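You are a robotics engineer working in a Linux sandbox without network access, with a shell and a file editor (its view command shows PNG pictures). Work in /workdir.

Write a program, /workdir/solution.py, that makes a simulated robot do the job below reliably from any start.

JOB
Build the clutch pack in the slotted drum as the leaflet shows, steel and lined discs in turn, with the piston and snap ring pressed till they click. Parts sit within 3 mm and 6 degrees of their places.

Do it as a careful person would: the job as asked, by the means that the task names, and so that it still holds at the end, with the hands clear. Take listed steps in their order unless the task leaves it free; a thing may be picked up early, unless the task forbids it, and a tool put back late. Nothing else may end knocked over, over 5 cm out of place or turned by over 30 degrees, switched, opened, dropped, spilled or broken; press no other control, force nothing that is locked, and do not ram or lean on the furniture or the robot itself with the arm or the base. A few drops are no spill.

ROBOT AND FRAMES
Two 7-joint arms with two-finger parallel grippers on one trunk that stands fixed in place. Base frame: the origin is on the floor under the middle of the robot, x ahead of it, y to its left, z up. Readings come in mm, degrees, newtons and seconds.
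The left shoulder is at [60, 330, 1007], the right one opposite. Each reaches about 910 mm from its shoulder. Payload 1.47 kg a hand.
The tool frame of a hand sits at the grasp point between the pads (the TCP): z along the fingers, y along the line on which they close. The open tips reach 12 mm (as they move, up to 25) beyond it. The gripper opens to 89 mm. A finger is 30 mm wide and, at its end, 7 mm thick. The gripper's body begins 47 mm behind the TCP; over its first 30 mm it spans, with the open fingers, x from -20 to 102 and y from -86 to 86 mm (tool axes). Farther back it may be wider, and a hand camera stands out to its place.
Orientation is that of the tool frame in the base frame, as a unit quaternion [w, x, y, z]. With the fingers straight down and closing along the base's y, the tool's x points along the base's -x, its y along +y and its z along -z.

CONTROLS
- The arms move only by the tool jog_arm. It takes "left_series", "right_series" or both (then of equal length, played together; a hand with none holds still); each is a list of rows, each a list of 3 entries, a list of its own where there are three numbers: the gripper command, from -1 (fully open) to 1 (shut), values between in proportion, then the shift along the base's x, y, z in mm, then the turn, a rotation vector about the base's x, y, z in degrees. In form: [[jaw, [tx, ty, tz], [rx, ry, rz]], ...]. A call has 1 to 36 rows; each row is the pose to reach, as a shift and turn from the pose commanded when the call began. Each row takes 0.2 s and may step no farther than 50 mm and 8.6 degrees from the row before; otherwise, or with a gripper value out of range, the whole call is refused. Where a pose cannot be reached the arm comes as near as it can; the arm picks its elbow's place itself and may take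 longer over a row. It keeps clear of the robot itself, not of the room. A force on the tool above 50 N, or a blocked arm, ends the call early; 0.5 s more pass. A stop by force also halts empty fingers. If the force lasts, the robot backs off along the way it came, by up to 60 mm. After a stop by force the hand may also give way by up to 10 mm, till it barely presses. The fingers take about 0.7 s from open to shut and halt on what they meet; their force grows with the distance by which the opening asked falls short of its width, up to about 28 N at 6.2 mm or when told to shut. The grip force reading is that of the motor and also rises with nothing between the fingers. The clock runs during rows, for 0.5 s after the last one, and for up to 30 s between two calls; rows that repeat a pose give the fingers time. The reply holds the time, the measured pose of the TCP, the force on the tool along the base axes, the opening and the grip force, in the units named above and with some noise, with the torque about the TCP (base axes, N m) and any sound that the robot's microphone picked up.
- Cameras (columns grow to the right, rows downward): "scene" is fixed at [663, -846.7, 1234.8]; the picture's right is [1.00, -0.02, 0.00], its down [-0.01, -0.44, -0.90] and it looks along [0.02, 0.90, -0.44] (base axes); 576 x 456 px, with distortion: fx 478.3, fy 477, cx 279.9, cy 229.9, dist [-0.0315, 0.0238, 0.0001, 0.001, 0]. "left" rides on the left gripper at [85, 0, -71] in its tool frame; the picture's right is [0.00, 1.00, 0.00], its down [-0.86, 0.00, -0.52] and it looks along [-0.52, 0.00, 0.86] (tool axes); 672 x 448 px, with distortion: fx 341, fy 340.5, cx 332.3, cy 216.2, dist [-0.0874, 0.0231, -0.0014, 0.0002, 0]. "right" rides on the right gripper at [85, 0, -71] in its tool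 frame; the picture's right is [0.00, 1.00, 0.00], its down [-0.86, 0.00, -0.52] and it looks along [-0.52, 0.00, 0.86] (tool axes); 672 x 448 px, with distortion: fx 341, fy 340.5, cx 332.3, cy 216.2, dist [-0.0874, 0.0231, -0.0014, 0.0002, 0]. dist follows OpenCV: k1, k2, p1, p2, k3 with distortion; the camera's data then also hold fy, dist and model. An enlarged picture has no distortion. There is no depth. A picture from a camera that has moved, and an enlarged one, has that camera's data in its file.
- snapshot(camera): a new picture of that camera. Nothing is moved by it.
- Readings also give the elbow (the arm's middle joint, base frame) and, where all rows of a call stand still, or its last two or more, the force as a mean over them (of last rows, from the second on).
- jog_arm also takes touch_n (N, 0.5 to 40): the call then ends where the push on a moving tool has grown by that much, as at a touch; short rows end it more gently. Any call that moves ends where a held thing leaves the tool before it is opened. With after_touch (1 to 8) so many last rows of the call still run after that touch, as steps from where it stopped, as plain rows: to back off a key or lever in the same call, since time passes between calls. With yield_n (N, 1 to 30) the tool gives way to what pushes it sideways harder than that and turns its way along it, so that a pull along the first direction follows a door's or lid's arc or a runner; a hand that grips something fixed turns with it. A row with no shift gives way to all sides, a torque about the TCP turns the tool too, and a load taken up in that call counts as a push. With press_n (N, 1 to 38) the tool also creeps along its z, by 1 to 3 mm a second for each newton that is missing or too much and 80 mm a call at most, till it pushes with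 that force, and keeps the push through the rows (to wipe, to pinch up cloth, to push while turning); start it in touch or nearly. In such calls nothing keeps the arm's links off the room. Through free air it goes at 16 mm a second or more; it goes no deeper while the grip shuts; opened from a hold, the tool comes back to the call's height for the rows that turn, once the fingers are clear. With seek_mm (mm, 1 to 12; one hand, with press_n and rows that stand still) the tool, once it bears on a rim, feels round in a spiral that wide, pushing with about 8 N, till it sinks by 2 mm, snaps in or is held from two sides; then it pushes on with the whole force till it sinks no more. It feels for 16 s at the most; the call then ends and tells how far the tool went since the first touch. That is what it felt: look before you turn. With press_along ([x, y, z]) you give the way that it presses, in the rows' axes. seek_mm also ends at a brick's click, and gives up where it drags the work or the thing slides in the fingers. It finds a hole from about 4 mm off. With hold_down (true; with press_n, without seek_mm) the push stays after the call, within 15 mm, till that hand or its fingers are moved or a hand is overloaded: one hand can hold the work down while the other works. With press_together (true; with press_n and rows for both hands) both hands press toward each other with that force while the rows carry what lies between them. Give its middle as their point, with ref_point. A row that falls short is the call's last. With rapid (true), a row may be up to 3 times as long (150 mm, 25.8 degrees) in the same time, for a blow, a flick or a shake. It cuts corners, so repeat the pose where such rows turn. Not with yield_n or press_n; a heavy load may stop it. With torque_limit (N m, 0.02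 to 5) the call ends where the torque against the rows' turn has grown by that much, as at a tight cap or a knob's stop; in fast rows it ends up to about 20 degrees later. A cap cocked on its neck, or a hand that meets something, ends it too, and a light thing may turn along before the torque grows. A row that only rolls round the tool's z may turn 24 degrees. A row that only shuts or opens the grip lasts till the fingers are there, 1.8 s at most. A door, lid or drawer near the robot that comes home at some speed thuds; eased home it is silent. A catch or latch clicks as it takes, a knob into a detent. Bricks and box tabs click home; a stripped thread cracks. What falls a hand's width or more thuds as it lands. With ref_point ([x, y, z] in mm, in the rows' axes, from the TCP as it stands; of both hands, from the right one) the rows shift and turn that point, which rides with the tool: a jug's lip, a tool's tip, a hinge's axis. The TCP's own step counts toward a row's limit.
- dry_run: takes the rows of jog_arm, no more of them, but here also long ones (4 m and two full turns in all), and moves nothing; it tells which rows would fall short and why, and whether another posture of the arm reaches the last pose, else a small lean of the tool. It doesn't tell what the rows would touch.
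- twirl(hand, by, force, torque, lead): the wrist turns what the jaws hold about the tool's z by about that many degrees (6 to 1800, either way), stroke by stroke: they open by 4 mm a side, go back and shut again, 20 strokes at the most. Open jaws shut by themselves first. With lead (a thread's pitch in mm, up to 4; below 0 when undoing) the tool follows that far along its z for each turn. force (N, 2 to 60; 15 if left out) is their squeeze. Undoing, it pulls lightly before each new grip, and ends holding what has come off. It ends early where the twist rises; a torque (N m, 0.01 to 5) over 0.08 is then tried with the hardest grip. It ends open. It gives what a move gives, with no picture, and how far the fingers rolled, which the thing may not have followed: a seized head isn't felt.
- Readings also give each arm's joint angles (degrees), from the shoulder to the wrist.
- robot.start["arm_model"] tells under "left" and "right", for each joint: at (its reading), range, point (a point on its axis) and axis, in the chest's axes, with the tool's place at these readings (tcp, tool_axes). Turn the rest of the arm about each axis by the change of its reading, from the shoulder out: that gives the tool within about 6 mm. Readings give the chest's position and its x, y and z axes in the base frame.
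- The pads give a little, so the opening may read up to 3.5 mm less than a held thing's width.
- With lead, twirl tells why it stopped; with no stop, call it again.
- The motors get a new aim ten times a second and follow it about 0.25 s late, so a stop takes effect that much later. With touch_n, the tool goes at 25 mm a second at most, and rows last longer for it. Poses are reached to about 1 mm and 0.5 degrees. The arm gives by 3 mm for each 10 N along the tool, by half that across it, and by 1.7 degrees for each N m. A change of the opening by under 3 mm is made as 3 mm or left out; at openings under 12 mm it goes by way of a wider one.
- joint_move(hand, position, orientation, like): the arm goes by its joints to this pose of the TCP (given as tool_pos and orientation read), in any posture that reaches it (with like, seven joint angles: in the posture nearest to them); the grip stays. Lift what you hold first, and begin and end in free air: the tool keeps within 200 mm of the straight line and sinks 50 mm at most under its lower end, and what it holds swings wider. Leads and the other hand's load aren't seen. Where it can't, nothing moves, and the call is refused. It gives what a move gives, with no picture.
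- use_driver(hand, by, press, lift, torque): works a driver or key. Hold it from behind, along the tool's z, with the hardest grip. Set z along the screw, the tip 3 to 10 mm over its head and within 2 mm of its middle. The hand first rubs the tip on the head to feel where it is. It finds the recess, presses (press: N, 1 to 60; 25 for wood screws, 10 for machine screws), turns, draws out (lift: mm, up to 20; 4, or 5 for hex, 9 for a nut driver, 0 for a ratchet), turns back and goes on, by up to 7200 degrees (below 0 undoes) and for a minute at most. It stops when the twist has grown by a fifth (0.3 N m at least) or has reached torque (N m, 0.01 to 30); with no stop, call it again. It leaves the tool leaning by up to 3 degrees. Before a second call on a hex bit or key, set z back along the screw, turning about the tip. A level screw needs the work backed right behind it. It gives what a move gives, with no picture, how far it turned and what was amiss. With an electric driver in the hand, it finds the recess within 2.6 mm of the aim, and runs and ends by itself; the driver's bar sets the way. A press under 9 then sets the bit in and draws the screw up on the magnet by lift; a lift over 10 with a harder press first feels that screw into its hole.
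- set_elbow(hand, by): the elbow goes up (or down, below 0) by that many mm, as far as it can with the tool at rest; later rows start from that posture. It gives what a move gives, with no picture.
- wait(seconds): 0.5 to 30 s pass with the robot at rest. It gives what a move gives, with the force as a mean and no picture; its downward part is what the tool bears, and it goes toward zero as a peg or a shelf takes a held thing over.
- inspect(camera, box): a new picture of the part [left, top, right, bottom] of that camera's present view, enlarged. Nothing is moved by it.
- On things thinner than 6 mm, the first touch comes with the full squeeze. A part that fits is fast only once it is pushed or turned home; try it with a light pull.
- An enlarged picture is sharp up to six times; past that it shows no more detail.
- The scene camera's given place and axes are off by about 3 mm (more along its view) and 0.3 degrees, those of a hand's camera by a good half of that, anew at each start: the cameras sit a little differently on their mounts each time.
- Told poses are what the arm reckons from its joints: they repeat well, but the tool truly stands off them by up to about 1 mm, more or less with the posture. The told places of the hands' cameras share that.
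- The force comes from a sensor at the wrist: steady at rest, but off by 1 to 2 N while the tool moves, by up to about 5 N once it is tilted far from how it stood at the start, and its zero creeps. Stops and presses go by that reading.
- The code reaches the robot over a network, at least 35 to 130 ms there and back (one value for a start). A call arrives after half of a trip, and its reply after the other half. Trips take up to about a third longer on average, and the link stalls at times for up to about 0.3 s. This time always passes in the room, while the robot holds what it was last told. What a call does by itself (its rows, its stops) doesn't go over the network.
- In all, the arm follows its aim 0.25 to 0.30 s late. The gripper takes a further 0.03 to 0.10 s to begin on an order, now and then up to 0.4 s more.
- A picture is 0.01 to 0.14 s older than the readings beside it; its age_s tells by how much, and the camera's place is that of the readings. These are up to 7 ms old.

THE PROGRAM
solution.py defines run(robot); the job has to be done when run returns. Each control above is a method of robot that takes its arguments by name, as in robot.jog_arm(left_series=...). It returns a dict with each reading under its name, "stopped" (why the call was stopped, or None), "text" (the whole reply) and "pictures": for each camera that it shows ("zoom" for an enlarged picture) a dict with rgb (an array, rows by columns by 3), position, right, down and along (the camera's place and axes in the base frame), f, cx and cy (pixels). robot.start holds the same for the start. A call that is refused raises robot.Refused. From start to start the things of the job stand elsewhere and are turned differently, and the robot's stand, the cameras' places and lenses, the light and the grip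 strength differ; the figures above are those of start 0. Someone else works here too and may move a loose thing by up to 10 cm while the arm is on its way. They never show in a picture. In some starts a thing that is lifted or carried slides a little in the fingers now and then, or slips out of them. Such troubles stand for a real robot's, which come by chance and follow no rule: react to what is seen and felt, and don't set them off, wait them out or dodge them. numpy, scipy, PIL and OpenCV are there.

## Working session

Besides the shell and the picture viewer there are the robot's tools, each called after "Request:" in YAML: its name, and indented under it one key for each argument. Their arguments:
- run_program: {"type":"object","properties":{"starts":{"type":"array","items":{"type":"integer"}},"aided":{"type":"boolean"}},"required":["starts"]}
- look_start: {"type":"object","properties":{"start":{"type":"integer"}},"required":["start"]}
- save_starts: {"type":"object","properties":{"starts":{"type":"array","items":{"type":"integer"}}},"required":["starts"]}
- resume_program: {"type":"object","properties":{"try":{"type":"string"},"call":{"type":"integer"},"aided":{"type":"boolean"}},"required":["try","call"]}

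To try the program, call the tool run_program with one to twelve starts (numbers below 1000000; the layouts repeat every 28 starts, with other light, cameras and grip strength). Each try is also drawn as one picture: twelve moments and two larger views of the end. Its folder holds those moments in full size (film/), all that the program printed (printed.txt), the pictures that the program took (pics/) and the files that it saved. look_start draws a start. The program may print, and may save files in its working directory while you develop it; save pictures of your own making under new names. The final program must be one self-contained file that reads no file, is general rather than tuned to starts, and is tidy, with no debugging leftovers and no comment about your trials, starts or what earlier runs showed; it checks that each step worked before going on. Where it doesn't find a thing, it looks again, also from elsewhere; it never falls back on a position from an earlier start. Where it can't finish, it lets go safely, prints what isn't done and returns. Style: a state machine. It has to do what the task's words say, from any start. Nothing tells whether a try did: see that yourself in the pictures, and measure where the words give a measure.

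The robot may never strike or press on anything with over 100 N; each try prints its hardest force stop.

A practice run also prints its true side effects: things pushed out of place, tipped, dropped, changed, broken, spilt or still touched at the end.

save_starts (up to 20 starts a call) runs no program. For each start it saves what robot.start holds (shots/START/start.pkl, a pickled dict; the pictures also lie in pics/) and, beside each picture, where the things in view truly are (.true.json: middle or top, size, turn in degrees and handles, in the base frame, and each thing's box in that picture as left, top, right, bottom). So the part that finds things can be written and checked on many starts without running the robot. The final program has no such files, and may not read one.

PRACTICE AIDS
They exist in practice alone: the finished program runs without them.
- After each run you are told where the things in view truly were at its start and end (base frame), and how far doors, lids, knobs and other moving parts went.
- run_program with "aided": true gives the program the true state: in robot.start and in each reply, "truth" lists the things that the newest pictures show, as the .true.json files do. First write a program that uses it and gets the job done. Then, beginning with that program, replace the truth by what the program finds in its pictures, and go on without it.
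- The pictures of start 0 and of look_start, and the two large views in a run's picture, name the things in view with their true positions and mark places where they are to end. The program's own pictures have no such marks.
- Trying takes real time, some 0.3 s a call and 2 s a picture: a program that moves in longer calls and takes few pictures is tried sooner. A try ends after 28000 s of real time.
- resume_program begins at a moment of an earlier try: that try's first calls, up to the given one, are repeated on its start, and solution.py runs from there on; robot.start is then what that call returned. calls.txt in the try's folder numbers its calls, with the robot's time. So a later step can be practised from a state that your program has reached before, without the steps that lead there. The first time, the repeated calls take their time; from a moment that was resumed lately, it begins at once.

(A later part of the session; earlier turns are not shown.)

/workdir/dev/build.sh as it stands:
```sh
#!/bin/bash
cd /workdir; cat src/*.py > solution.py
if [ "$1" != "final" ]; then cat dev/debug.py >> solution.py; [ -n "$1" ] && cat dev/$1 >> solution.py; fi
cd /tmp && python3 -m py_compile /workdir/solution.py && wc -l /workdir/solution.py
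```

```bash
cd /workdir; cat src/40_station.py src/50_planning.py
```

```text
# ---------------------------------------------------------------------------------------------
# The station: the drum with its kit trays. Its frame sits in the middle of the drum's rim, with
# x away from the robot.
# ---------------------------------------------------------------------------------------------
BENCH_HEIGHT = 750.0
BENCH_TOP, TRAY_TOP, RAIL_TOP = -77.0, -72.5, -65.0
SLOT_HALF, SLOT_FLOOR = 8.4, -34.0
TRAYS = [(-58, 280, 121.5, 188), (-58, -280, 121.5, 188), (-154.5, 0, 36, 76)]
RAIL_PAIRS = [(x, y, 16 if (x, y) == (10, -410) else 26, 42)     # middle, half gap, half length
              for x in (-125, 10) for y in (-410, -280, -150, 150, 280, 410)]
RAIL_PAIRS += [(-155, 38, 17, 28), (-155, -42, 9, 18)]
BLOCKS = np.array([(*tray, TRAY_TOP) for tray in TRAYS] + [(0, 0, 41, 73, RAIL_TOP)]
                  + [(x + side * gap, y, 2.5, half, RAIL_TOP)
                     for x, y, gap, half in RAIL_PAIRS for side in (-1, 1)])
KIT = Kind("trays", np.vstack([chain([(x + i * a, y + j * b, TRAY_TOP) for i, j in
                                      ((-1, -1), (1, -1), (1, 1), (-1, 1), (-1, -1))], step=8)
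                               for x, y, a, b in TRAYS]),
           [(0, 300, -200, -100)], (), (), GREY, period=180)
SEAT_TOPS = [-30.0, -33.0, -29.0] + [-27.6 + 2.4 * k for k in range(8)] + [-6.8, 4.0, -4.8]


class Station:
    def __init__(self, drum, views):
        frame = drum.spun(90)
        trays = fit(KIT, frame, views, (5, 3, 1.5, 0.8), free="xyw")
        self.frame = Pose(frame.c, trays.R) if apart(trays.c, frame.c) < 4 else frame
        self.drum = Thing(DRUM, drum)
        self.stack = []         # what is in the drum, in the drum's frame
        self.spurned = []       # poses of the tool in which a grasp has failed

    def clearance(self, points, things=()):
        """Least distance of points from the bench, the trays, the drum, the stack and things."""
        p = self.frame.local(points)
        low, high = p.min(0), p.max(0)
        nearest = low[2] - BENCH_TOP
        near = np.all(np.abs(BLOCKS[:, :2] - (low + high)[:2] / 2)
                      < BLOCKS[:, 2:4] + (high - low)[:2] / 2 + 10, 1)
        deep = p[p[:, 2] < RAIL_TOP + 10]
        if len(deep) and near.any():
            blocks = BLOCKS[near, None]
            gaps = np.dstack([np.abs(deep[:, :2] - blocks[..., :2]) - blocks[..., 2:4],
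                              deep[:, 2] - blocks[..., 4]])
            nearest = min(nearest, np.min(np.linalg.norm(np.maximum(gaps, 0), axis=2)
                                          + np.minimum(gaps.max(2), 0)))
        p = self.drum.pose.local(points)
        radius = np.hypot(p[:, 0], p[:, 1])
        near = (radius < DRUM.radius + 10) & (p[:, 2] < 10)
        if near.any():
            p, radius = p[near], radius[near]
            in_slot = np.min([SLOT_HALF - radius * sin(np.abs(wrap(heading(p), 60))),
                              p[:, 2] - SLOT_FLOOR, radius - 20], 0)
            nearest = min(nearest, np.maximum(self.drum.distance(points[near]), in_slot).min(),
                          *[thing.distance(p).min() for thing in self.stack[-6:]])
        middle = points.mean(0)
        for thing in things:
            if apart(thing.pose.c, middle) < 130:
                nearest = min(nearest, thing.distance(points).min())
        return float(nearest)

    def settle(self, thing):
        """Lifts a thing that was measured a little too low out of what it lies on."""
        under = thing.pose.world(ring(0.9 * thing.kind.radius, 36, -thing.kind.height))
        thing.pose = thing.pose.raised(np.clip(-self.clearance(under), 0, 3))

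    def lies_bare(self, thing):
        """Whether it is the snap ring with no rail under it, too low to be pinched and carried."""
        rim = self.frame.local(thing.pose.world(ring(thing.kind.radius, 12)))
        return thing.kind is SNAP and rim[:, 2].max() < RAIL_TOP - 1

    def holds(self, pose):
        """Whether a pose lies in the drum or on it."""
        return apart(pose.c, self.frame.c) < DRUM.radius

    def hover(self, kind):
        """Height of a part's top face at which it passes over the drum."""
        return self.frame.c[2] + HOVER + max(kind.height, 10)

    def seat(self):
        """Where the next part goes."""
        step = len(self.stack)
        return self.drum.pose.raised(SEAT_TOPS[step]).spun(LEAFLET_ORDER[step].phase)

    def seats(self, thing):
        """Whether the next part lies on its seat."""
        off = self.seat().inverse() @ thing.pose
        turned = thing.kind.keyed and abs(wrap(off.yaw, thing.kind.period)) > 4
        highest = 6.0 if thing.kind in (PISTON, SNAP) else 2.2     # these still have to click
        return np.hypot(*off.c[:2]) < 2.6 and off.c[2] < highest and off.tilt < 4.5 and not turned

    def contents(self):
        return [Thing(thing.kind, self.drum.pose @ thing.pose) for thing in self.stack]

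    def follow_drum(self, views, part):
        """Finds the drum anew, as it has some play in its nest. Gives its place."""
        screens = [part, *self.contents()]
        seen = refine(DRUM, self.drum.pose, views, screens, "xyw")
        for angle in (-4, 4) if len(views) > 1 else ():
            other = refine(DRUM, seen.pose.spun(angle), views, screens, "xyw")
            seen = other if other.score > seen.score + 0.02 else seen
        if seen.score > 0.35 and apart(seen.pose.c, self.drum.pose.c) < 2.5:
            self.drum.pose = seen.pose
        return self.drum.pose.c

    def free_places(self, kind, things):
        """Where a part could be set down: on free rails, and the piston also on a level disc."""
        bases = [(self.frame.world([x, y, RAIL_TOP]), None)
                 for x, y, gap, _ in RAIL_PAIRS if 0.45 < gap / kind.radius < 0.7]
        bases += [(disc.pose.c, disc) for disc in things
                  if kind is PISTON and disc.kind is STEEL and disc.pose.tilt < 3]
        return [Pose(base + kind.height * UP, self.drum.pose.spun(kind.phase).R)
                for base, under in bases
                if all(t is under or apart(base, t.pose.c) > kind.radius + t.kind.radius + 10
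                       for t in things)]


def lies_on(upper, lower):
    rim = lower.pose.world(np.vstack([ring(r, 72, top) for r0, r1, _, top in lower.kind.solids
                                      for r in (r0 + 1, r1 - 1)]))
    return upper.hides(rim, upper.pose.c + 2000 * UP).sum() > 2


# ---------------------------------------------------------------------------------------------
# Planning: every choice has a cost, which is infinite where it can't be done
# ---------------------------------------------------------------------------------------------
HOVER = 14.0        # of a carried part or the finger tips over the drum's rim
AWKWARD = 7.5       # cost of a grasp from which a detour is considered


@dataclass(frozen=True, eq=False)
class Grasp:
    side: str
    tool: Pose          # in the part's frame
    meeting: int        # opening at which the fingers meet the part
    coming: int         # openings to ask for
    holding: int
    leaving: int
    cost: float

    def shape(self):
        return hand_points(self.meeting, max(self.holding - self.meeting, 0))

    def depth(self):
        """How far the fingers reach under the part's top face."""
        return -self.tool.world(self.shape())[:, 2].min()


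def stretch(side, place, axes):
    """Distance from the shoulder to the wrist."""
    x, y, z = np.einsum("...i,...ij->j...", SHOULDERS[side] - place, axes)
    return np.hypot(z + WRIST_TO_TCP, np.hypot(x, y) - WRIST_OFFSET)


def reach_costs(side, frame, turns, tool, top, spare=0.0):
    """Costs of a tool pose, given in a frame, for turns of that frame; also lifted to a height."""
    spins = frame.R @ spin(turns)
    place, axes = frame.c + spins @ tool.c, spins @ tool.R
    lifted = place + UP * (top - frame.c[2])
    longest = np.maximum(stretch(side, place, axes), stretch(side, lifted, axes))
    direction = heading(axes[..., 0])
    twist = direction - heading(place - SHOULDERS[side])
    costs = (np.maximum(longest - FULL_STRETCH + 15, 0) / 15) ** 2 + (twist / 70) ** 2
    usable = ((longest < FULL_STRETCH - spare) & (np.abs(direction) < 89 - spare)
              & (axes[:, 2, 2] < -cos(50)))
    return np.where(usable, costs, np.inf)


def room_cost(clearance):
    return 3 * np.exp(-clearance / 0.8) if clearance > 0.25 else np.inf


def with_low_corners_at(x, z, lean, opening):
    """The tool's pose, leaning towards x, with the low corners of its finger tips at x and z."""
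    axes = tool_axes(0, lean)
    return Pose(np.array([x, 0, z]) - axes @ [-PAD_HALF, 0, tip_reach(opening)], axes)


def bore_grasps(kind, side, lean):
    """Grasps with a finger in the bore, and the turns about it at which the fingers find a hold.

    The other finger spreads against the opposite side, or it pinches the band from outside.
    """
    slope = max(np.tan(np.radians(lean)), 1e-6)
    deepest = 9 * cos(lean) + 7.5 * sin(lean) - 2.4     # keeps the pads' backing off the part
    for depth in np.arange(2.0, deepest):
        near, far = -depth * slope, min(2 * PAD_HALF * cos(lean), depth / slope)
        half, far_depth = (far - near) / 2, depth - 2 * PAD_HALF * sin(lean)
        turns, across = np.arange(0, 360, 10), np.sqrt(kind.bore ** 2 - half ** 2)
        wedge = half / kind.bore / slope
        if kind is LINED:                       # two teeth bear on the finger
            turns, across = np.arange(15, 360, 30), 25.2
            cost = 0.8 * max(5.5 - depth, 0) ** 2 + 0.6 * max(12 - half, 0)
        elif far_depth >= 2:                    # both corners of the finger bear
            cost = 0.5 * max(5.5 - far_depth, 0) ** 2
        elif far_depth < -1.5 and wedge < 0.9:  # the sloping tip bears, and wedges the part off
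            cost = 0.9 * max(5.5 - depth, 0) ** 2 + 2 * wedge ** 2 + 0.3 * max(depth - 7, 0)
        else:
            continue
        if kind is not SNAP and depth > 2:      # the ring is too thin to stay on spread fingers
            meeting = round(2 * (across - PAD_THICK))
            tool = with_low_corners_at(-half - near, -depth, lean, meeting)
            yield Grasp(side, tool, meeting, meeting - 6, meeting + 8, meeting - 5,
                        cost + 0.04 * lean), turns
        outside = -kind.outline[:, 0].min()
        meeting = round(outside - across)
        tool = with_low_corners_at(-half - near, -depth, lean, meeting)
        for sign in (1, -1):
            usable = (np.abs(wrap(sign * turns - 50)) < 75 if kind is SNAP  # the gap stays in view
                      else (turns % 60 == 30) | (kind is LINED))            # on a lug
            yield Grasp(side, tool.shifted([0, sign * (outside + across) / 2, 0]), meeting,
                        meeting + 9, 0, meeting + 9,
                        0.4 * cost + 0.04 * lean + 6 * (kind is not SNAP)), turns[usable]


def pinch_grasps(kind, side, lean):
    radius, bottom, top = kind.boss
    meeting = round(2 * radius)
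    leaving = meeting + (2 if kind is SPRING else 5)
    for inset in (PAD_HALF * cos(lean), 10.0, 6.5):
        for depth in np.arange(3.0, -bottom + 4):
            length = min(depth - inset * np.tan(np.radians(lean)), -bottom) + top
            if length > 2:
                cost = 16 / length - 0.05 * inset + 0.06 * lean
                tool = with_low_corners_at(-inset, -depth, lean, meeting)
                yield (Grasp(side, tool, meeting, meeting + 8, 0, leaving, cost),
                       np.arange(0, 360, 10))


def corner_grasps(way, kind, side, lean):
    """Pinches by the fingers' corners on a flat ring's band, on the side that faces a heading."""
    turns = np.arange(0, 360, 10)
    for sign in (1, -1) if lean > 35 else ():
        spots = turns + 90 * sign
        tool = with_low_corners_at(-9, -1, lean, 7).shifted([0, sign * (kind.bore + 2.2), 0])
        usable = (np.abs(wrap(spots - way)) < 60) & (np.abs(wrap(spots)) > 35)      # off the gap
        yield Grasp(side, tool, 7, 16, 0, 16, 4 - lean / 10), turns[usable]


def plan_release(station, kind, grasp, held, seat, things, earlier=None, spare=0.0):
    """Cost, and pose of the tool, of the best way to let a held part go on or just over a seat."""
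    greatest_drop = 0 if kind in (PISTON, HUB) else 36 if kind is SPRING else 20
    turns = np.arange(0, 360, kind.period or 10)
    costs = reach_costs(grasp.side, seat, turns, held.inverse(), station.hover(kind), spare)
    if earlier is not None:
        costs += 5 * (np.abs(wrap(turns - (seat.inverse() @ earlier @ held).yaw)) > 5)
    points = np.vstack([grasp.shape(), hand_points(grasp.leaving - 1)])
    least, best = np.inf, None
    for k in np.argsort(costs):
        tool, drop = seat.spun(turns[k]) @ held.inverse(), 0.0
        while drop <= greatest_drop and costs[k] + 0.15 * drop < least:
            room = station.clearance(tool.raised(drop).world(points), things)
            cost = costs[k] + 0.15 * drop + room_cost(room)
            if cost < least:
                least, best = cost, tool.raised(drop)
            drop += max(1.0 + drop // 8, np.floor(-room))
    return least, best


def plan_grasp(station, thing, seat, things, sides=tuple(SHOULDERS)):
    """The best grasp with which a hand can take a part and put it on a seat, or None."""
    kind, options = thing.kind, []
    period, top = kind.period or 10, station.hover(kind)
    grasps = bore_grasps if kind.bore else pinch_grasps
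    if station.lies_bare(thing):
        if station.holds(seat):
            return None
        grasps = partial(corner_grasps, heading(thing.pose.local(seat.c)))
    for side, lean in product(sides, range(0, 42, 3)):
        for grasp, turns in grasps(kind, side, lean):
            taking = grasp.cost + reach_costs(side, thing.pose, turns, grasp.tool, top)
            putting = reach_costs(side, seat, np.arange(0, 360, 5), grasp.tool, top)
            putting = putting.reshape(-1, int(period) // 5).min(0)[turns % int(period) // 5]
            options += [(a + b, a, angle, grasp) for a, b, angle in zip(taking, putting, turns)
                        if a + b < np.inf]
    least, best, releases = np.inf, None, {}
    for bound, cost, angle, grasp in sorted(options, key=lambda option: option[0]):
        key = grasp, angle % period
        if bound >= least:
            break
        if cost + releases.get(key, 0) >= least:
            continue
        tool = Pose(np.zeros(3), spin(angle)) @ grasp.tool
        at = thing.pose @ tool
        coming, meeting = at.world(hand_points(grasp.coming)), at.world(grasp.shape())
        cost += room_cost(min(station.clearance(np.vstack([coming, meeting]), things),
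                              thing.distance(coming).min() + 0.8))
        cost += 4 * sum(apart(old.c, at.c) < 30 and turn_size(old, at) < 14
                        for old in station.spurned)
        if cost < least and key not in releases:
            releases[key] = plan_release(station, kind, grasp, tool.inverse(), seat, things,
                                         spare=5.0)[0]
        if cost + releases.get(key, 0) < least:
            least = cost + releases[key]
            best = replace(grasp, tool=tool, cost=least)
    return best


def plan_move(station, thing, things, detour):
    """Seat and grasp for the part that is due: the drum, or first a place where it lies better.

    Without detour, such a place is chosen only if there is no grasp at all for the drum.
    """
    if station.lies_bare(thing):
        return plan_aside(station, thing, things)
    seat = station.seat()
    grasp = plan_grasp(station, thing, seat, things)
    best, least = (seat, grasp), grasp.cost if grasp else np.inf
    if least < AWKWARD or grasp and not detour:
        return best
    for place in station.free_places(thing.kind, things):
        onward = plan_grasp(station, Thing(thing.kind, place), seat, things)
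        grasp = onward and onward.cost + 2 < least and plan_grasp(station, thing, place, things)
        if grasp and max(grasp.cost, onward.cost) + 2 < least:
            best, least = (place, grasp), max(grasp.cost, onward.cost) + 2
    return best


def plan_aside(station, thing, things):
    """Seat and grasp with which a thing gets out of the way, or off a bare top."""
    taken = things if station.lies_bare(thing) else [thing, *things]
    places = station.free_places(thing.kind, taken)
    for place in sorted(places, key=lambda place: apart(place.c, thing.pose.c)):
        if grasp := plan_grasp(station, thing, place, things):
            return place, grasp
    return None, None


def plan_touch(station, thing):
    """Hand and tool pose that set both finger tips on a thing in the drum, astride the post."""
    radius, z = thing.kind.tread
    opening, turns = round(2 * radius), np.arange(0, 360, 10)
    if thing.kind is SNAP:
        turns = turns[np.abs(wrap(turns + 90, 180)) > 25]       # clear of the gap
    least, best = np.inf, {}
    for side, lean in product(SHOULDERS, range(15, 42, 3)):
        tool = with_low_corners_at(0, z, lean, opening)
        costs = 0.05 * lean + reach_costs(side, thing.pose, turns, tool, station.hover(thing.kind))
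        for angle, cost in zip(turns, costs):
            if cost < least:
                at = thing.pose.spun(angle) @ tool
                cost += room_cost(station.clearance(at.raised(1).world(hand_points(opening))))
                if cost < least:
                    least, best = cost, {side: at}
    return best


def plan_ring_press(station):
    """Poses of both hands, leaning apart, with a corner of their shut fingers on the snap ring.

    The ring tips up unless it is pushed at both ends of a diameter; that one misses its gap.
    """
    poses = {}
    for side, sign in (("left", 1), ("right", -1)):
        axes = station.frame.R @ turn([-20 * sign, 0, 0]) @ tool_axes(0, 35)
        corner = min(hand_points(0) @ axes.T, key=lambda point: point[2])
        poses[side] = Pose(station.seat().world(41.5 * sign * spin(152)[:, 0]) - corner, axes)
    return poses
```

```bash
cd /workdir; cat dev/mover.py; ls runs | grep ^059; head -c 6000 runs/059_start196/log.txt
```

```text
_ORDER, _TOPS = LEAFLET_ORDER, list(SEAT_TOPS)
_M = {'plan': [SNAP] * 4 + [BACKING] * 4 + [RACE] * 2 + [SPRING] * 2 + [LINED] * 2 + [STEEL] * 2, 'home': {}, 'case': None}
def _set_due():
    global LEAFLET_ORDER
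    k = _ORDER.index(_M['plan'][0]); LEAFLET_ORDER = (_ORDER[k],) + _ORDER[:k] + _ORDER[k + 1:]; SEAT_TOPS[0] = _TOPS[k]
_set_due()
def _next(self):
    self.tries = self.searches = 0; self.station.spurned, self.moved = [], Counter()
    if not _M['plan']: self.park(); return None
    _set_due(); return self.survey
_carry = Job.carry
def _mcarry(self):
    st, hand, kind = self.station, self.hand, self.thing.kind
    if not st.holds(self.seat): return _carry(self)
    r = _M.setdefault('r', np.random.default_rng(int(abs(self.robot.start['left_tool_pos'][0] * 100))))
    if _M['case']: log('CASE OK', _M['case'], 'tries', self.tries)
    _M['plan'].pop(0); home = _M['home'].setdefault(kind, self.thing.pose)
    last = not _M['plan'] or _M['plan'][0] is not kind
    for _ in range(3000):
        d = r.uniform(-100, 100, 2) * (not last or _ > 50) * (0.5 if last else 1); c = np.array([*(home.c[:2] + d), 763.5 + kind.height])
        goal = Pose(c, spin((hand.pose @ self.held).yaw + r.uniform(-20, 20) * (not last))) @ self.held.inverse()
        if (np.linalg.norm(d) < 100 and c[0] - kind.radius > 530 and apart(c, st.frame.c) > kind.radius + 80 and all(apart(c, t.pose.c) > kind.radius + t.kind.radius + 2 for t in self.others)
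                and stretch(hand.side, goal.c + 80 * UP, goal.R) < 640 and st.clearance(goal.raised(9).world(self.grasp.shape()), self.others) > 1): break
    self.travel(self.lifted(goal)); hand.move(goal.raised(16)); hand.feel(goal.raised(-9), touch=2.5)
    hand.set_opening(self.grasp.leaving); self.held = None; hand.move(self.lifted(hand.aim), pace=12)
    self.look_from_above(c, 70)
    u = min((u for u in DBG['truth'] if NAMES.get(u['name']) is kind), key=lambda u: apart(u['centre'], c), default=None)
    _M['case'] = None if last or u is None else f"{kind.name[:5]} #{DBG['n']} {st.frame.local(u['centre']).round().astype(int).tolist()} t{u['tilt']}".replace(', ', ',')
    return _next(self)
_mcarry.__name__ = 'carry'; Job.carry = _mcarry
def _mgive(self):
    log('CASE FAIL', _M['case'], self.due.name); _M['case'] = None
    kind = _M['plan'][0]; _M['plan'] = [k for k in _M['plan'] if k is not kind]
    return _next(self)
Job.give_up = _mgive
059_start196
059_start197
059_start198
059_start199
059_start200
059_start201
059_start202
059_start203
059_start204
059_start205
#0 t=0 prepare
   #2 l 600.0 445.9 1030.1 F 0.1 0.1 0.0 w 88.7 g 0.0 
    [array([ 0.9,  2.7, -1.4]), array([-0.7,  1.4, -0.5])]
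#6 t=8 survey
    drum True [array([744.9,  50.5, 826.9]), array([744.9,  49.6, 826.9])] -0.06
    pist[-33,381,-49]t8s0.78 stee[-126,281,-63]t1s0.77 back[-147,421,-61]t1s0.76 stee[-140,149,-62]t1s0.73 stee[9,281,-62]t1s0.69 line[10,-279,-62]t1s0.68 spri[-154,28,-56]t3s0.68 line[15,-148,-63]t1s0.67 line[-101,-251,-66]t5s0.67 line[-103,-139,-63]t7s0.66 stee[20,141,-62]t1s0.63 snap[-125,-410,-58]t11s0.64 hub[-65,-377,-35]t11s0.56 thru[-155,-41,-61]t7s0.50
    cast [array([ 3.,  0., -7.], dtype=float32), array([ 3.,  0., -6.], dtype=float32)]
    cpu 47
#35 t=62 choose
#35 t=62 examine
    hub [ 680.5 -328.5  792.2] t12.2 y-5.5 s0.63 TRUE [677.0, -329.0, 776.0] t11 y40 err [ 0.1 -0.   0.1] r lean 0 depth 12 w38 cost 0.7 dir 4
#39 t=96 approach
    close hub [ 0.  -0.  -0.1] -0.5  [ 0.1 -0.1  0. ]
#41 t=100 take
   #43 r touch_n 683.7 -328.2 803.4 F -0.1 0.2 0.1 w 45.5 g 0.0 
   #44 r 683.6 -328.1 803.4 F 0.0 0.2 0.2 w 37.3 g 28.2 
    held [ 0.3 -0.5  0.9] [ 0.7 -1.4 -0.7] s0.75 tilt 10.8 yaw -6.5 TRUE [677.0, -329.0, 803.0] t11 y40 err [1.3 0.1 1.2]
#46 t=107 carry
   #47 r 684.2 -328.4 885.5 F -0.1 0.1 -0.1 w 0.0 g 20.6 {'stopped': 'in row 4 (right hand): the held thing left the tool; the commanded pose is now the measured one'}
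    NOT HELD TRUE [676.0, -299.0, 770.0] t0 y95 err [  3.1 -30.7  88.4]
#48 t=108 recover
#49 t=112 check
   #50 r 695.8 21.5 884.1 F 0.5 -0.4 -0.3 w 88.7 g 0.0 
    drum [744.9  49.7 826.9] y-90.2 moved [-0.1  0.1 -0. ] s0.74 n684 TRUE [745.0, 50.0, 791.0] t0 y-90 er
    seen None None TRUE [691.0, -347.0, 773.0] t156 y-67 err [ 53.9 396.7  48.1]
#56 t=117 survey
    pist[-33,381,-49]t8s0.80 stee[-125,281,-63]t0s0.79 stee[-140,149,-62]t1s0.76 spri[-154,29,-56]t3s0.75 back[-147,421,-61]t1s0.74 stee[9,281,-62]t1s0.69 line[14,-148,-62]t2s0.69 line[10,-279,-62]t1s0.66 line[-103,-139,-61]t7s0.67 stee[20,141,-63]t1s0.64 line[-101,-250,-66]t6s0.65 hub[-70,-348,-39]t1s0.47 snap[-53,-394,-61]t14s0.53 thru[-155,-41,-61]t3s0.48
    cpu 40
#74 t=145 choose
#74 t=145 survey
    pist[-33,381,-49]t7s0.75 stee[-125,281,-62]t0s0.74 back[-147,422,-61]t1s0.74 stee[9,281,-62]t1s0.72 line[-101,-251,-66]t5s0.71 line[15,-148,-63]t1s0.69 stee[-140,149,-62]t1s0.68 line[10,-280,-62]t1s0.68 spri[-154,28,-56]t1s0.67 stee[20,141,-62]t1s0.66 line[-102,-139,-63]t7s0.65 hub[-69,-348,-39]t1s0.51 thru[-154,-41,-61]t15s0.53 snap[-52,-394,-59]t18s0.49
    cpu 43
#92 t=203 choose
#92 t=203 survey
    pist[-33,381,-49]t8s0.77 stee[-126,281,-63]t0s0.77 back[-147,421,-61]t1s0.76 stee[-140,149,-62]t1s0.73 stee[10,282,-62]t2s0.68 line[10,-279,-62]t1s0.68 spri[-154,28,-56]t1s0.67 line[15,-148,-63]t1s0.67 line[-102,-251,-66]t5s0.66 stee[20,141,-63]t1s0.63 line[-103,-139,-63]t7s0.65 hub[-69,-347,-37]t7s0.43 thru[-155,-41,-61]t8s0.50 snap[-53,-394,-61]t15s0.48
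    cpu 36
#110 t=260 choose
#110 t=260 survey
    pist[-34,381,-49]t8s0.80 stee[-126,281,-63]t1s0.80 stee[-140,149,-61]t2s0.77 spri[-154,28,-56]t4s0.75 back[-147,422,-61]t1s0.72 line[15,-147,-62]t1s0.71 stee[9,282,-62]t1s0.70 line[10,-279,-62]t2s0.68 line[-101,-250,-66]t6s0.67 line[-102,-139,-62]t7s0.69 stee[20,141,-63]t1s0.64 hub[-69,-348,-39]t1s0.46 thru[-155,-41,-60]t4s0.47 snap[-55,-394,-57]t21s0.52
    cpu 35
#129 t=319 choose
CASE FAIL None snap ring
#129 t=319 survey
    pist[-34,381,-49]t8s0.78 stee[-126,281,-63]t1s0.77 back[-147,422,-61]t1s0.76 stee[-140,149,-61]t2s0.73 stee[9,282,-62]t2s0.69 spri[-154,28,-56]t3s0.68 line[10,-280,-62]t2s0.67 line[15,-148,-63]t1s0.67 line[-101,-251,-66]t5s0.65 stee[20,141,-63]t1s0.64 line[-103,-139,-63]t7s0.64 hub[-69,-348,-39]t2s0.50 thru[-155,-41,-61]t8s0.50 snap[-52,-394,-62]t12s0.48
    cast [array([ 3.,  0., -7.], dtype=float32), array([ 3.,  0., -4.], dtype=float32)]
    cpu 37
#147 t=377 choose
#147 t=377 examine
    backin [598.5 470.5 766.1] t0.5 y3.2 s0.73 TRUE [599.0, 470.0, 764.0] t0 y-57 err [-0.5  0.5  0.1] l lean 30 depth 6 w47 cost 1.8 dir 33
#151 t=411 approach
    close back [ 0.3 -0.4 -0. ] -0.1  [-0.2  0.1  0.1]
#153 t=414 take
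   #155 l touch_n 597.3 469.7 787.3 F -0.1 0.4 0.0 w 40.3 g 0.2 
   #156 l 597.3 469.8 786.8 F -0.1 0.4 -1.2 w 54.0 g 0.0 
    held [-0.8 -0.7  1.1] [-0.4  0.2  0.7] s0.78 tilt 1.0 yaw 3.3 TRUE [597.0, 470.0, 793.0] t0 y-57 err [ 0.5 -0.2 -0.4]
   #161 l touch_n 608.1 451.2 786.9 F -0.1 1.0 0.2 w 54.4 g 0.0 {'stopped': 'touch'}
   #162 l 605.9 451.6 789.0 F -5.4 0.4 5.6 w 43.2 g 2.9 
#165 t=433 survey
    pist[-34,381,-49]t9s0.77 stee[-126,281,-63]t1s0.79 back[-137,403,-60]t1s0.75 stee[-140,149,-62]t1s0.75 stee[9,281,-62]t2s0.69 spri[-154,28,-55]t2s0.68 line[10,-279,-62]t1s0.68 line[-102,-251,-66]t5s0.68 line[15,-148,-63]t1s0.67 stee[20,141,-63]t1s0.63 line[-102,-139,-63]t8s0.65 hub[-70,-348,-38]t3s0.45 thru[-155,-41,-61]t8s0.51 snap[-53,-394,-60]t15s0.50
    cast [array([ 3.,  0., -7.], dtype=float32), array([ 3.,  0., -5.], dtype=float32)]
    cpu 39
#183 t=461 choose
#183 t=461 examine
    backin [608.4 452.  766.3] t0.4 y5.7 s0.71 TRUE [609.0, 451.0, 764.0] t0 y-54 err [-0.6  1.   0.3] l lean 30 depth 6 w47 cost 1.6 dir 6
#187 t=495 approach
    close back [-0.1 -0.2  0. ] -0.1  [-0.6  0.8  0.4]
#189 t=499 take
   #191 l touch_n 606.1 451.3 788.0 F -0.2 0.5 -0.1 w 41.2 g 0.1 
   #192 l 606.1 451.3 787.5 F -0.3 0.5 -1.3 w 54.7 g 0.1 
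    held [0.1 0.3 0.2] [-0.2  1.2 -0.3] s0.78 tilt 1.5 yaw 5.6 TRUE [608.0, 452.0, 793.0] t0 y-54 err [ 0.4 -0.  -0.1]
CASE OK backi #165 [-136,401,-63] t0 tries 1
   #197 l touch_n 583.6 430.4 783.3 F -0.9 0.4 -0.4 w 54.7 g 0.0 {'stopped': 'touch'}
   #198 l 583.1 431.2 785.7 F -5.2 1.3 4.2 w 41.9 g 0.9 
#201 t=518 survey
    pist[-33,381,-48]t9s0.77 stee[-125,281,-63]t0s0.78 stee[-140,149,-61]t2s0.74 stee[10,281,-62]t1s0.69 back[-160,381,-64]t6s0.68 line[10,-279,-62]t1s0.68 spri[-154,28,-55]t2s0.67 line[15,-148,-63]t0s0.67 line[-101,-251,-66]t5s0.67 stee[20,141,-63]t1s0.63 line[-103,-139,-63]t7s0.65 hub[-6
```

```bash
cd /workdir; awk '/^#433 /,/CASE FAIL/' runs/059_start197/log.txt | grep -v "^    pist\|cpu\|cast" | cut -c1-190 | head -70
```

```text
#433 t=1001 survey
    snap[-171,-360,-66]t11s0.87 pist[-171,280,-49]t14s0.63 line[-126,-249,-63]t1s0.74 line[7,-291,-62]t0s0.72 line[8,-169,-62]t0s0.71 line[-118,-139,-63]t2s0.72 stee[-125,151,-63]t2s0.67 bac
#452 t=1028 choose
#452 t=1028 examine
    hub [ 749.8 -392.8  794.4] t0.6 y12.5 s0.68 TRUE [750.0, -393.0, 778.0] t0 y28 err [-0.2  0.4 -0.1] r lean 0 depth 12 w38 cost 0.7 dir 2
#456 t=1062 approach
    close hub [-0.1  0.3  0. ] 0.6  [-0.3  0.7 -0.1]
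#458 t=1065 take
   #460 r touch_n 749.7 -392.6 806.2 F 0.5 0.1 -0.5 w 45.6 g 0.0 
   #461 r 749.7 -392.8 806.4 F 0.6 0.1 -0.5 w 37.9 g 27.6 
    held [0.9 0.1 1.3] [-0.6 -0.2 -1.2] s0.75 tilt 0.5 yaw 11.9 TRUE [750.0, -392.0, 806.0] t0 y28 err [ 0.9 -0.2  0.6]
#463 t=1071 carry
    held [1.2 0.2 1.3] [-0.7 -0.2 -1. ] s0.68 tilt 0.3 yaw 45.2 TRUE [590.0, 88.0, 856.0] t1 y61 err [1.1 0.8 1.2]
    drop 0.0 dir 36 to [589.8  87.1 805.3]
#465 t=1078 lower
   #467 r touch_n 590.6 87.2 814.8 F 1.1 0.4 -3.1 w 37.9 g 28.0 {'stopped': 'touch'}
#467 t=1084 let_go
   #468 r 591.1 86.4 815.6 F 2.2 -1.0 -0.1 w 42.8 g 1.3 
#469 t=1087 choose
#469 t=1087 survey
    snap[-171,-360,-66]t11s0.88 pist[-171,280,-49]t14s0.62 line[7,-291,-62]t0s0.74 line[-118,-139,-63]t1s0.73 line[-125,-249,-63]t1s0.73 line[8,-169,-62]t1s0.70 stee[-125,151,-63]t1s0.68 bac
#487 t=1114 choose
#487 t=1114 examine
#491 t=1148 approach
    close pist [ 0.1  0.  -0. ] 0.0  [ 0.5  0.7 -1.5]
#493 t=1151 take
   #495 l touch_n 572.2 328.8 790.3 F 0.0 0.4 0.2 w 42.4 g 0.0 
   #496 l 572.2 328.8 790.4 F 0.1 0.4 0.1 w 33.6 g 27.8 
    held [-0.1  0.2  0.5] [ 0.6 -0.8  0.1] s0.67 tilt 13.6 yaw 1.9 TRUE [576.0, 328.0, 798.0] t14 y151 err [ 0.6  0.7 -0.9]
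#498 t=1158 carry
    held [-0.7  0.3  0.2] [ 0.8 -0.6  0.1] s0.66 tilt 0.5 yaw -10.0 TRUE [620.0, 200.0, 850.0] t1 y140 err [-0.2  1.3 -0.9]
    drop 0.0 dir -10 to [620.7 201.2 795. ]
#500 t=1161 lower
   #502 l touch_n 620.8 201.0 794.8 F 0.2 0.5 -1.5 w 33.6 g 27.7 
#502 t=1167 let_go
   #503 l 620.8 200.9 794.9 F 0.0 0.5 0.1 w 39.1 g 0.2 
#504 t=1171 choose
#504 t=1171 survey
    snap[-171,-360,-66]t11s0.88 pist[-125,151,-45]t1s0.64 line[-118,-139,-62]t0s0.74 line[-126,-249,-63]t1s0.74 line[7,-291,-62]t0s0.72 stee[-125,281,-63]t2s0.71 line[8,-169,-62]t0s0.71 back
#522 t=1198 choose
#522 t=1198 survey
    snap[-171,-359,-66]t11s0.88 pist[-125,152,-45]t1s0.65 stee[-126,281,-63]t2s0.74 line[7,-291,-62]t0s0.73 line[-125,-249,-63]t1s0.73 line[8,-169,-63]t0s0.72 line[-118,-139,-62]t2s0.73 back
#540 t=1255 choose
#540 t=1255 survey
    snap[-171,-359,-66]t10s0.88 pist[-125,152,-46]t1s0.62 line[-118,-139,-62]t1s0.73 line[-126,-249,-62]t1s0.72 line[7,-291,-62]t0s0.70 line[8,-169,-62]t1s0.70 back[-143,428,-64]t6s0.69 stee
#558 t=1312 choose
#558 t=1312 examine
    spring [559.8 107.6 765.3] t15.4 y0.1 s0.62 TRUE [561.0, 106.0, 762.0] t16 y-96 err [-0.1  1.2 -1.1] l lean 12 depth 8 w59 cost 5.8 dir -31
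#562 t=1348 survey
    snap[-171,-360,-66]t11s0.88 pist[-125,152,-46]t1s0.66 line[7,-291,-62]t1s0.74 line[-125,-249,-63]t1s0.73 line[-118,-139,-62]t2s0.73 stee[-126,281,-63]t2s0.71 line[9,-169,-63]t1s0.70 back
#580 t=1375 choose
#580 t=1375 examine
    spring [572.5 112.1 764.1] t4.0 y-0.0 s0.34 TRUE [561.0, 106.0, 762.0] t16 y-96 err [11.4  5.8 -2.4] l lean 12 depth 6 w59 cost 7.3 dir -29
#584 t=1410 survey
    snap[-171,-360,-66]t11s0.87 pist[-125,152,-45]t1s0.66 stee[-125,281,-63]t2s0.74 line[7,-291,-62]t0s0.73 line[8,-169,-63]t1s0.72 line[-125,-249,-63]t1s0.73 line[-118,-139,-62]t2s0.71 back
#602 t=1437 choose
CASE FAIL sprin #433 [-184,55,-65] t16 spring pack
```

```bash
cd /workdir; awk '/^#360 /,/CASE FAIL/' runs/059_start203/log.txt | grep -v "^    pist\|cpu\|cast" | cut -c1-190 | head -50; cat src/20_parts.py
```

```text
#360 t=834 survey
#378 t=862 choose
#378 t=862 survey
#396 t=920 choose
#396 t=920 survey
#414 t=978 choose
#414 t=978 survey
#433 t=1038 choose
#433 t=1038 survey
#452 t=1097 choose
CASE FAIL thrus #360 [-69,-68,-75] t0 thrust race
# ---------------------------------------------------------------------------------------------
# The parts. Each has its origin in the middle of its top face and x along a lug, tooth or gap.
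# An outline has a row for each edge point: place (3), tangent (3), height of the wall under the
# edge, and whether the point tells the part's yaw. The material lies left of the tangent.
# ---------------------------------------------------------------------------------------------
def arc(radius, z=0.0, wall=0.0, start=0.0, end=360.0, bore=False, telling=False):
    count = max(2, int(abs(end - start) / 360 * np.clip(3.5 * radius, 36, 120)))
    a = start + (np.arange(count) + 0.5) * (end - start) / count
    way, one = (-1.0 if bore else 1.0), np.ones(count)
    return np.column_stack([radius * cos(a), radius * sin(a), z * one, -way * sin(a),
                            way * cos(a), 0 * one, wall * one, telling * one])


def chain(corners, wall=0.0, step=1.6):
    rows = []
    for a, b in zip(np.array(corners, float), np.array(corners[1:], float)):
        count = max(1, int(np.linalg.norm(b - a) / step))
        for share in (np.arange(count) + 0.75) / (count + 0.5):
            rows.append([*(a + share * (b - a)), *unit(b - a), wall, 1.0])
    return np.array(rows)


def around(count, *pieces):
    rows, copies = np.vstack(pieces), []
    for k in range(count):
        R = spin(360 * k / count)
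        copies.append(np.column_stack([rows[:, :3] @ R.T, rows[:, 3:6] @ R.T, rows[:, 6:]]))
    return np.vstack(copies)


def lugged_outline(thickness):
    lug = [(43.7, -7.6, 0), (48.9, -7.6, 0), (48.9, 7.6, 0), (43.7, 7.6, 0)]
    return np.vstack([arc(31.5, 0, thickness, bore=True),
                      around(6, arc(44.3, 0, thickness, 11, 49), chain(lug, thickness))])


def lined_outline():
    tooth = [(30.0, 3.7, -0.4), (26.7, 2.35, -0.4), (26.7, -2.35, -0.4), (30.0, -3.7, -0.4)]
    groove = [chain([(33.5, y, 0), (42.5, y, 0)], step=3) for y in (-0.75, 0.75)]
    return np.vstack([arc(43.4, 0, 2.4), arc(32.2, bore=True),
                      around(12, chain(tooth, step=2), *groove)])


def snap_outline():
    ends = [chain([(r * cos(a), r * sin(a), 0) for r in radii], step=0.8)
            for a, radii in ((12, (37.9, 44.4)), (-12, (44.4, 37.9)))]
    return np.vstack([arc(44.4, 0, 1.5, 14, 346), arc(38, 0, 1.5, 14, 346, bore=True), *ends])


def race_outline():
    roller = [chain([(12.0, y, 0), (15.2, y, 0)]) for y in (-0.8, 0.8)]
    return np.vstack([arc(17.0, 0, 3.5), arc(15.5), arc(10.8), arc(9.3, 0, 3.5, bore=True),
                      around(12, *roller)])


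def hub_outline():
    flanks = [(25.4, -4.3, -15.5), (29.3, -2.9, -15.5), (29.3, -0.7, -13), (29.3, 0.7, -13),
              (29.3, 2.9, -15.5), (25.4, 4.3, -15.5)]
    ridge = [chain([(26.2, y, -13), (29, y, -13)], step=1.2) for y in (-0.75, 0.75)]
    return np.vstack([arc(9.2, bore=True), arc(11.2), arc(18.0), arc(19.0, -1.0),
                      around(12, chain(flanks, step=1.2), *ridge, arc(25.5, -13, 0, 10, 20))])


def drum_outline():
    rims = [arc(r, z, 0, 13, 47) for r, z in ((50.1, 0), (46.8, 0), (45, -2.2))]
    ends = [chain([(45.5, y, z), (49, y, z)], step=1)
            for y, z in ((-10.5, 0), (10.5, 0), (-8.4, -2.2), (8.4, -2.2))]
    sides = [chain([(x, y, -4), (x, y, -32)], step=4) for x in (44.2, 49.3) for y in (-8.4, 8.4)]
    floors = [arc(r, -34, 0, -8, 8, telling=True) for r in (45.1, 50.1)]
    return np.vstack([arc(3.9, -2), arc(7.2, -2), arc(9, -4),
                      around(6, *rims, *ends, *sides, *floors)])


# Least and greatest lightness, redness and yellowness, as logarithms against the trays' colour
GREY = (-0.95, -0.15, -0.27), (9, 0.1, 0.12)
BLACK = (-9, -0.18, -9), (-0.85, 0.13, 0.05)
RED = (-9, 0.15, -0.05), (-0.4, 9, 9)
BRASS = (-1.3, -0.08, 0.13), (9, 0.38, 9)
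AMBER = (-1.3, 0.015, -0.04), (9, 0.4, 9)
IRON = (-9, -0.18, -0.28), (9, 0.12, 0.14)


@dataclass(eq=False)
class Kind:
    name: str
    outline: np.ndarray
    solids: list            # rings of material: inner radius, outer radius, bottom, top
    circles: tuple          # radii to look for from afar
    face: tuple             # radii between which the top face has its colour
    colour: tuple
    period: float = 0.0     # symmetry about its axis; 0 when round
    phase: float = 0.0      # yaw that it takes in the drum
    rest: float = 14.0      # usual height of its top face over the bench
    bore: float = 0.0       # radius in which the fingers spread
    boss: tuple = ()        # or what they pinch: radius, bottom, top
    tread: tuple = ()       # where finger tips can stand on it: least radius, height
    radius: float = field(init=False)
    height: float = field(init=False)
    keyed: bool = field(init=False)     # whether its outline tells its yaw

    def __post_init__(self):
        self.radius = max(solid[1] for solid in self.solids)
        self.height = -min(solid[2] for solid in self.solids)
        self.keyed = bool(self.outline[:, 7].any())


PISTON = Kind("piston", np.vstack([arc(44.3, 0, 16.5), arc(37.9, bore=True), arc(15.9, -3),
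                                   arc(12.0, -3, bore=True)]),
              [(37.9, 44.3, -18, 0), (12, 44.3, -18, -12), (11, 16.9, -18, -3)],
              (44.3, 37.9, 14.0), (39, 43), GREY, rest=30, boss=(16.9, -12, -3), tread=(12, -3))
SPRING = Kind("spring pack", np.vstack([arc(29.6, 0, 8.4), arc(17.6, 0, 8.4, bore=True)]),
              [(17.6, 29.6, -9, 0)], (29.6, 17.6), (20, 27), BLACK, period=360, phase=90, rest=21,
              boss=(29.6, -9, 0), tread=(19, 0))
RACE = Kind("thrust race", race_outline(), [(9.3, 17, -4, 0)], (16.3, 10.2), (12, 15), AMBER,
            period=30, phase=15, rest=16, boss=(17, -4, 0), tread=(12, 0))
STEEL = Kind("steel disc", lugged_outline(2.4), [(31.5, 47, -2.4, 0)], (44.3, 31.5), (34, 42),
             GREY, period=60, bore=31.5, tread=(29, 0))
LINED = Kind("lined disc", lined_outline(), [(26.5, 43.4, -2.4, 0)], (43.4, 32.2), (34, 42),
             RED, period=30, bore=26.7, tread=(29, 0))
BACKING = Kind("backing disc", lugged_outline(4), [(31.5, 47, -4, 0)], (44.3, 31.5), (34, 42),
               BLACK, period=60, rest=16, bore=31.5, tread=(29, 0))
HUB = Kind("hub", hub_outline(), [(9.3, 19, -13, 0), (9.3, 29.5, -33, -13)], (10.2, 18.5),
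           (9.9, 10.7), BRASS, period=30, phase=15, rest=42, boss=(19, -13, 0), tread=(12, 0))
SNAP = Kind("snap ring", snap_outline(), [(37.9, 44.4, -2, 0)], (44.4, 37.9), (40, 42.5), BRASS,
            period=360, bore=37.9, tread=(35, 0))
DRUM = Kind("drum", drum_outline(), [(45, 50, -72, 0), (0, 9, -72, -2), (0, 50, -72, -49)],
            (50, 46.5, 7.2, 3.9), (48, 49.5), IRON, period=60, rest=77)
LEAFLET_ORDER = (PISTON, SPRING, RACE) + (STEEL, LINED) * 4 + (BACKING, HUB, SNAP)


@dataclass(eq=False)
class Thing:
    kind: Kind
    pose: Pose
    score: float = 0.0

    def core(self):
        """Points along the middle of its material."""
        return self.pose.world(np.vstack([ring((r0 + r1) / 2, 36, (z0 + z1) / 2)
                                          for r0, r1, z0, z1 in self.kind.solids]))

    def lowest(self):
        return self.pose.world(ring(self.kind.radius, 24, -self.kind.height))[:, 2].min()

    def distance(self, points):
        """Signed distance of points from its material."""
        p = self.pose.local(points)
        r, z = np.hypot(p[..., 0], p[..., 1]), p[..., 2]
        nearest = np.inf
        for r0, r1, z0, z1 in self.kind.solids:
            across = np.maximum(r0 - r, r - r1) if r0 else r - r1
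            along = np.maximum(z0 - z, z - z1)
            outside = np.hypot(np.maximum(across, 0), np.maximum(along, 0))
            nearest = np.minimum(nearest, outside + np.minimum(np.maximum(across, along), 0))
        return nearest

    def hides(self, points, eye, margin=0.0):
        """Which points it hides from an eye."""
        p, e = self.pose.local(points), self.pose.local(eye)
        slope = (e - p)[:, :2] / np.maximum(e[2] - p[:, 2:], 1e-3)
        hidden = np.zeros(len(p), bool)
        for r0, r1, z0, z1 in self.kind.solids:
            low, high = np.maximum(z0 - p[:, 2], 1.0), z1 - p[:, 2]
            radii = [np.linalg.norm(p[:, :2] + slope * (low + k * (high - low))[:, None], axis=1)
                     for k in (0, 0.25, 0.5, 0.75, 1)]
            hidden |= ((high > 1.0) & (np.max(radii, 0) > r0 - margin)
                       & (np.min(radii, 0) < r1 + margin))
        return hidden


# ---------------------------------------------------------------------------------------------
# The hand, in tool axes
# ---------------------------------------------------------------------------------------------
FULL_OPEN = 89.0
PAD_HALF, PAD_THICK = 15.0, 7.3
CAMERA_PLACE = np.array([85.0, 0.0, -71.0])
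CLEAR_SIGHT = np.array([-0.35, 0.0, 0.937])     # a line of sight that passes the fingers
SHOULDERS = {"left": np.array([60.0, 330.0, 1007.0]), "right": np.array([60.0, -330.0, 1007.0])}
WRIST_TO_TCP, WRIST_OFFSET, FULL_STRETCH = 247.0, 76.0, 645.0


def tip_reach(opening):
    """How far the finger tips lie beyond the TCP; the fingers swing on 55 mm links."""
    return np.sqrt(55.0 ** 2 - (opening / 2 - 9.0) ** 2) - 30.04


def finger_blocks(opening):
    """Corners of the convex pieces of both fingers: pad, backing, knuckle and outer link."""
    def block(half, profile):
        return np.array([(x, opening / 2 + y, tip_reach(opening) - back)
                         for x in (-half, half) for y, back in profile])

    blocks = [block(PAD_HALF, [(0, 0), (PAD_THICK, 0), (PAD_THICK, 38), (0, 38)]),
              block(7.5, [(7, 9), (13.5, 9), (13.5, 38), (7, 38)]),
              block(15, [(3, 37), (14, 37), (17, 43), (14, 72), (0, 72)]),
              block(7.5, [(14, 38), (48, 62), (50, 72), (14, 52)])]
    return blocks + [b * [1, -1, 1] for b in blocks]


@cache
def hand_points(opening, flex=0):
    """Points along the edges of the fingers and of the gripper's body.

    Fingers that spread against something fold in: their roots stand wider by flex than their tips.
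    """
    body = np.array([(x, y, -47.0) for x in (-20, 102) for y in (-45, 45)])
    edges = [(a, b) for a, b in combinations(body, 2)]
    for block in finger_blocks(opening):
        near, far = np.split(block, 2)
        edges += [*zip(near, far), *zip(near, np.roll(near, 1, 0)), *zip(far, np.roll(far, 1, 0))]
    steps = [2.5 if max(a[2], b[2]) > -5 else 6.0 for a, b in edges]
    points = np.vstack([np.linspace(a, b, 2 + int(np.linalg.norm(b - a) / step))
                        for (a, b), step in zip(edges, steps)])
    share = np.minimum((tip_reach(opening) - points[:, 2]) / 38, 1)
    points[:, 1] += np.sign(points[:, 1]) * share * flex / 2
    return points


def finger_outline(opening):
    """The edges of both fingers that stand out against the room in the hand's camera."""
    tip, y = tip_reach(opening), opening / 2 + 0.4
    one = np.vstack([chain([(11, y, tip - 0.7), (-11, y, tip - 0.7)], step=1),
                     chain([(-14.4, y, tip - 5), (-14.4, y, tip - 28)], step=1),
                     chain([(14.45, y + 6.5, tip - 0.55), (14.45, y + 3, tip - 0.55)], step=0.3),
                     chain([(15, y + 7.4, tip - 4), (15, y + 7.4, tip - 16)], step=1)])
    return np.vstack([one, one * [1, -1, 1, 1, -1, 1, 1, 1]])
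```

```bash
cd /workdir; bash dev/build.sh final; awk 'length>100' solution.py | head; wc -l solution.py; python3 -m pyflakes solution.py 2>&1 | head; grep -n "DBG\|log(" solution.py | head; cp -r src /tmp/src_060
```

```text
1695 /workdir/solution.py
1695 solution.py
python3.13: No module named pyflakes
357:    return cv2.GaussianBlur(np.log(np.asarray(picture["rgb"], np.float32) + 14), (0, 0), 0.8)
598:GLARE = np.log(250 + 14)        # tone at which a colour is washed out
```

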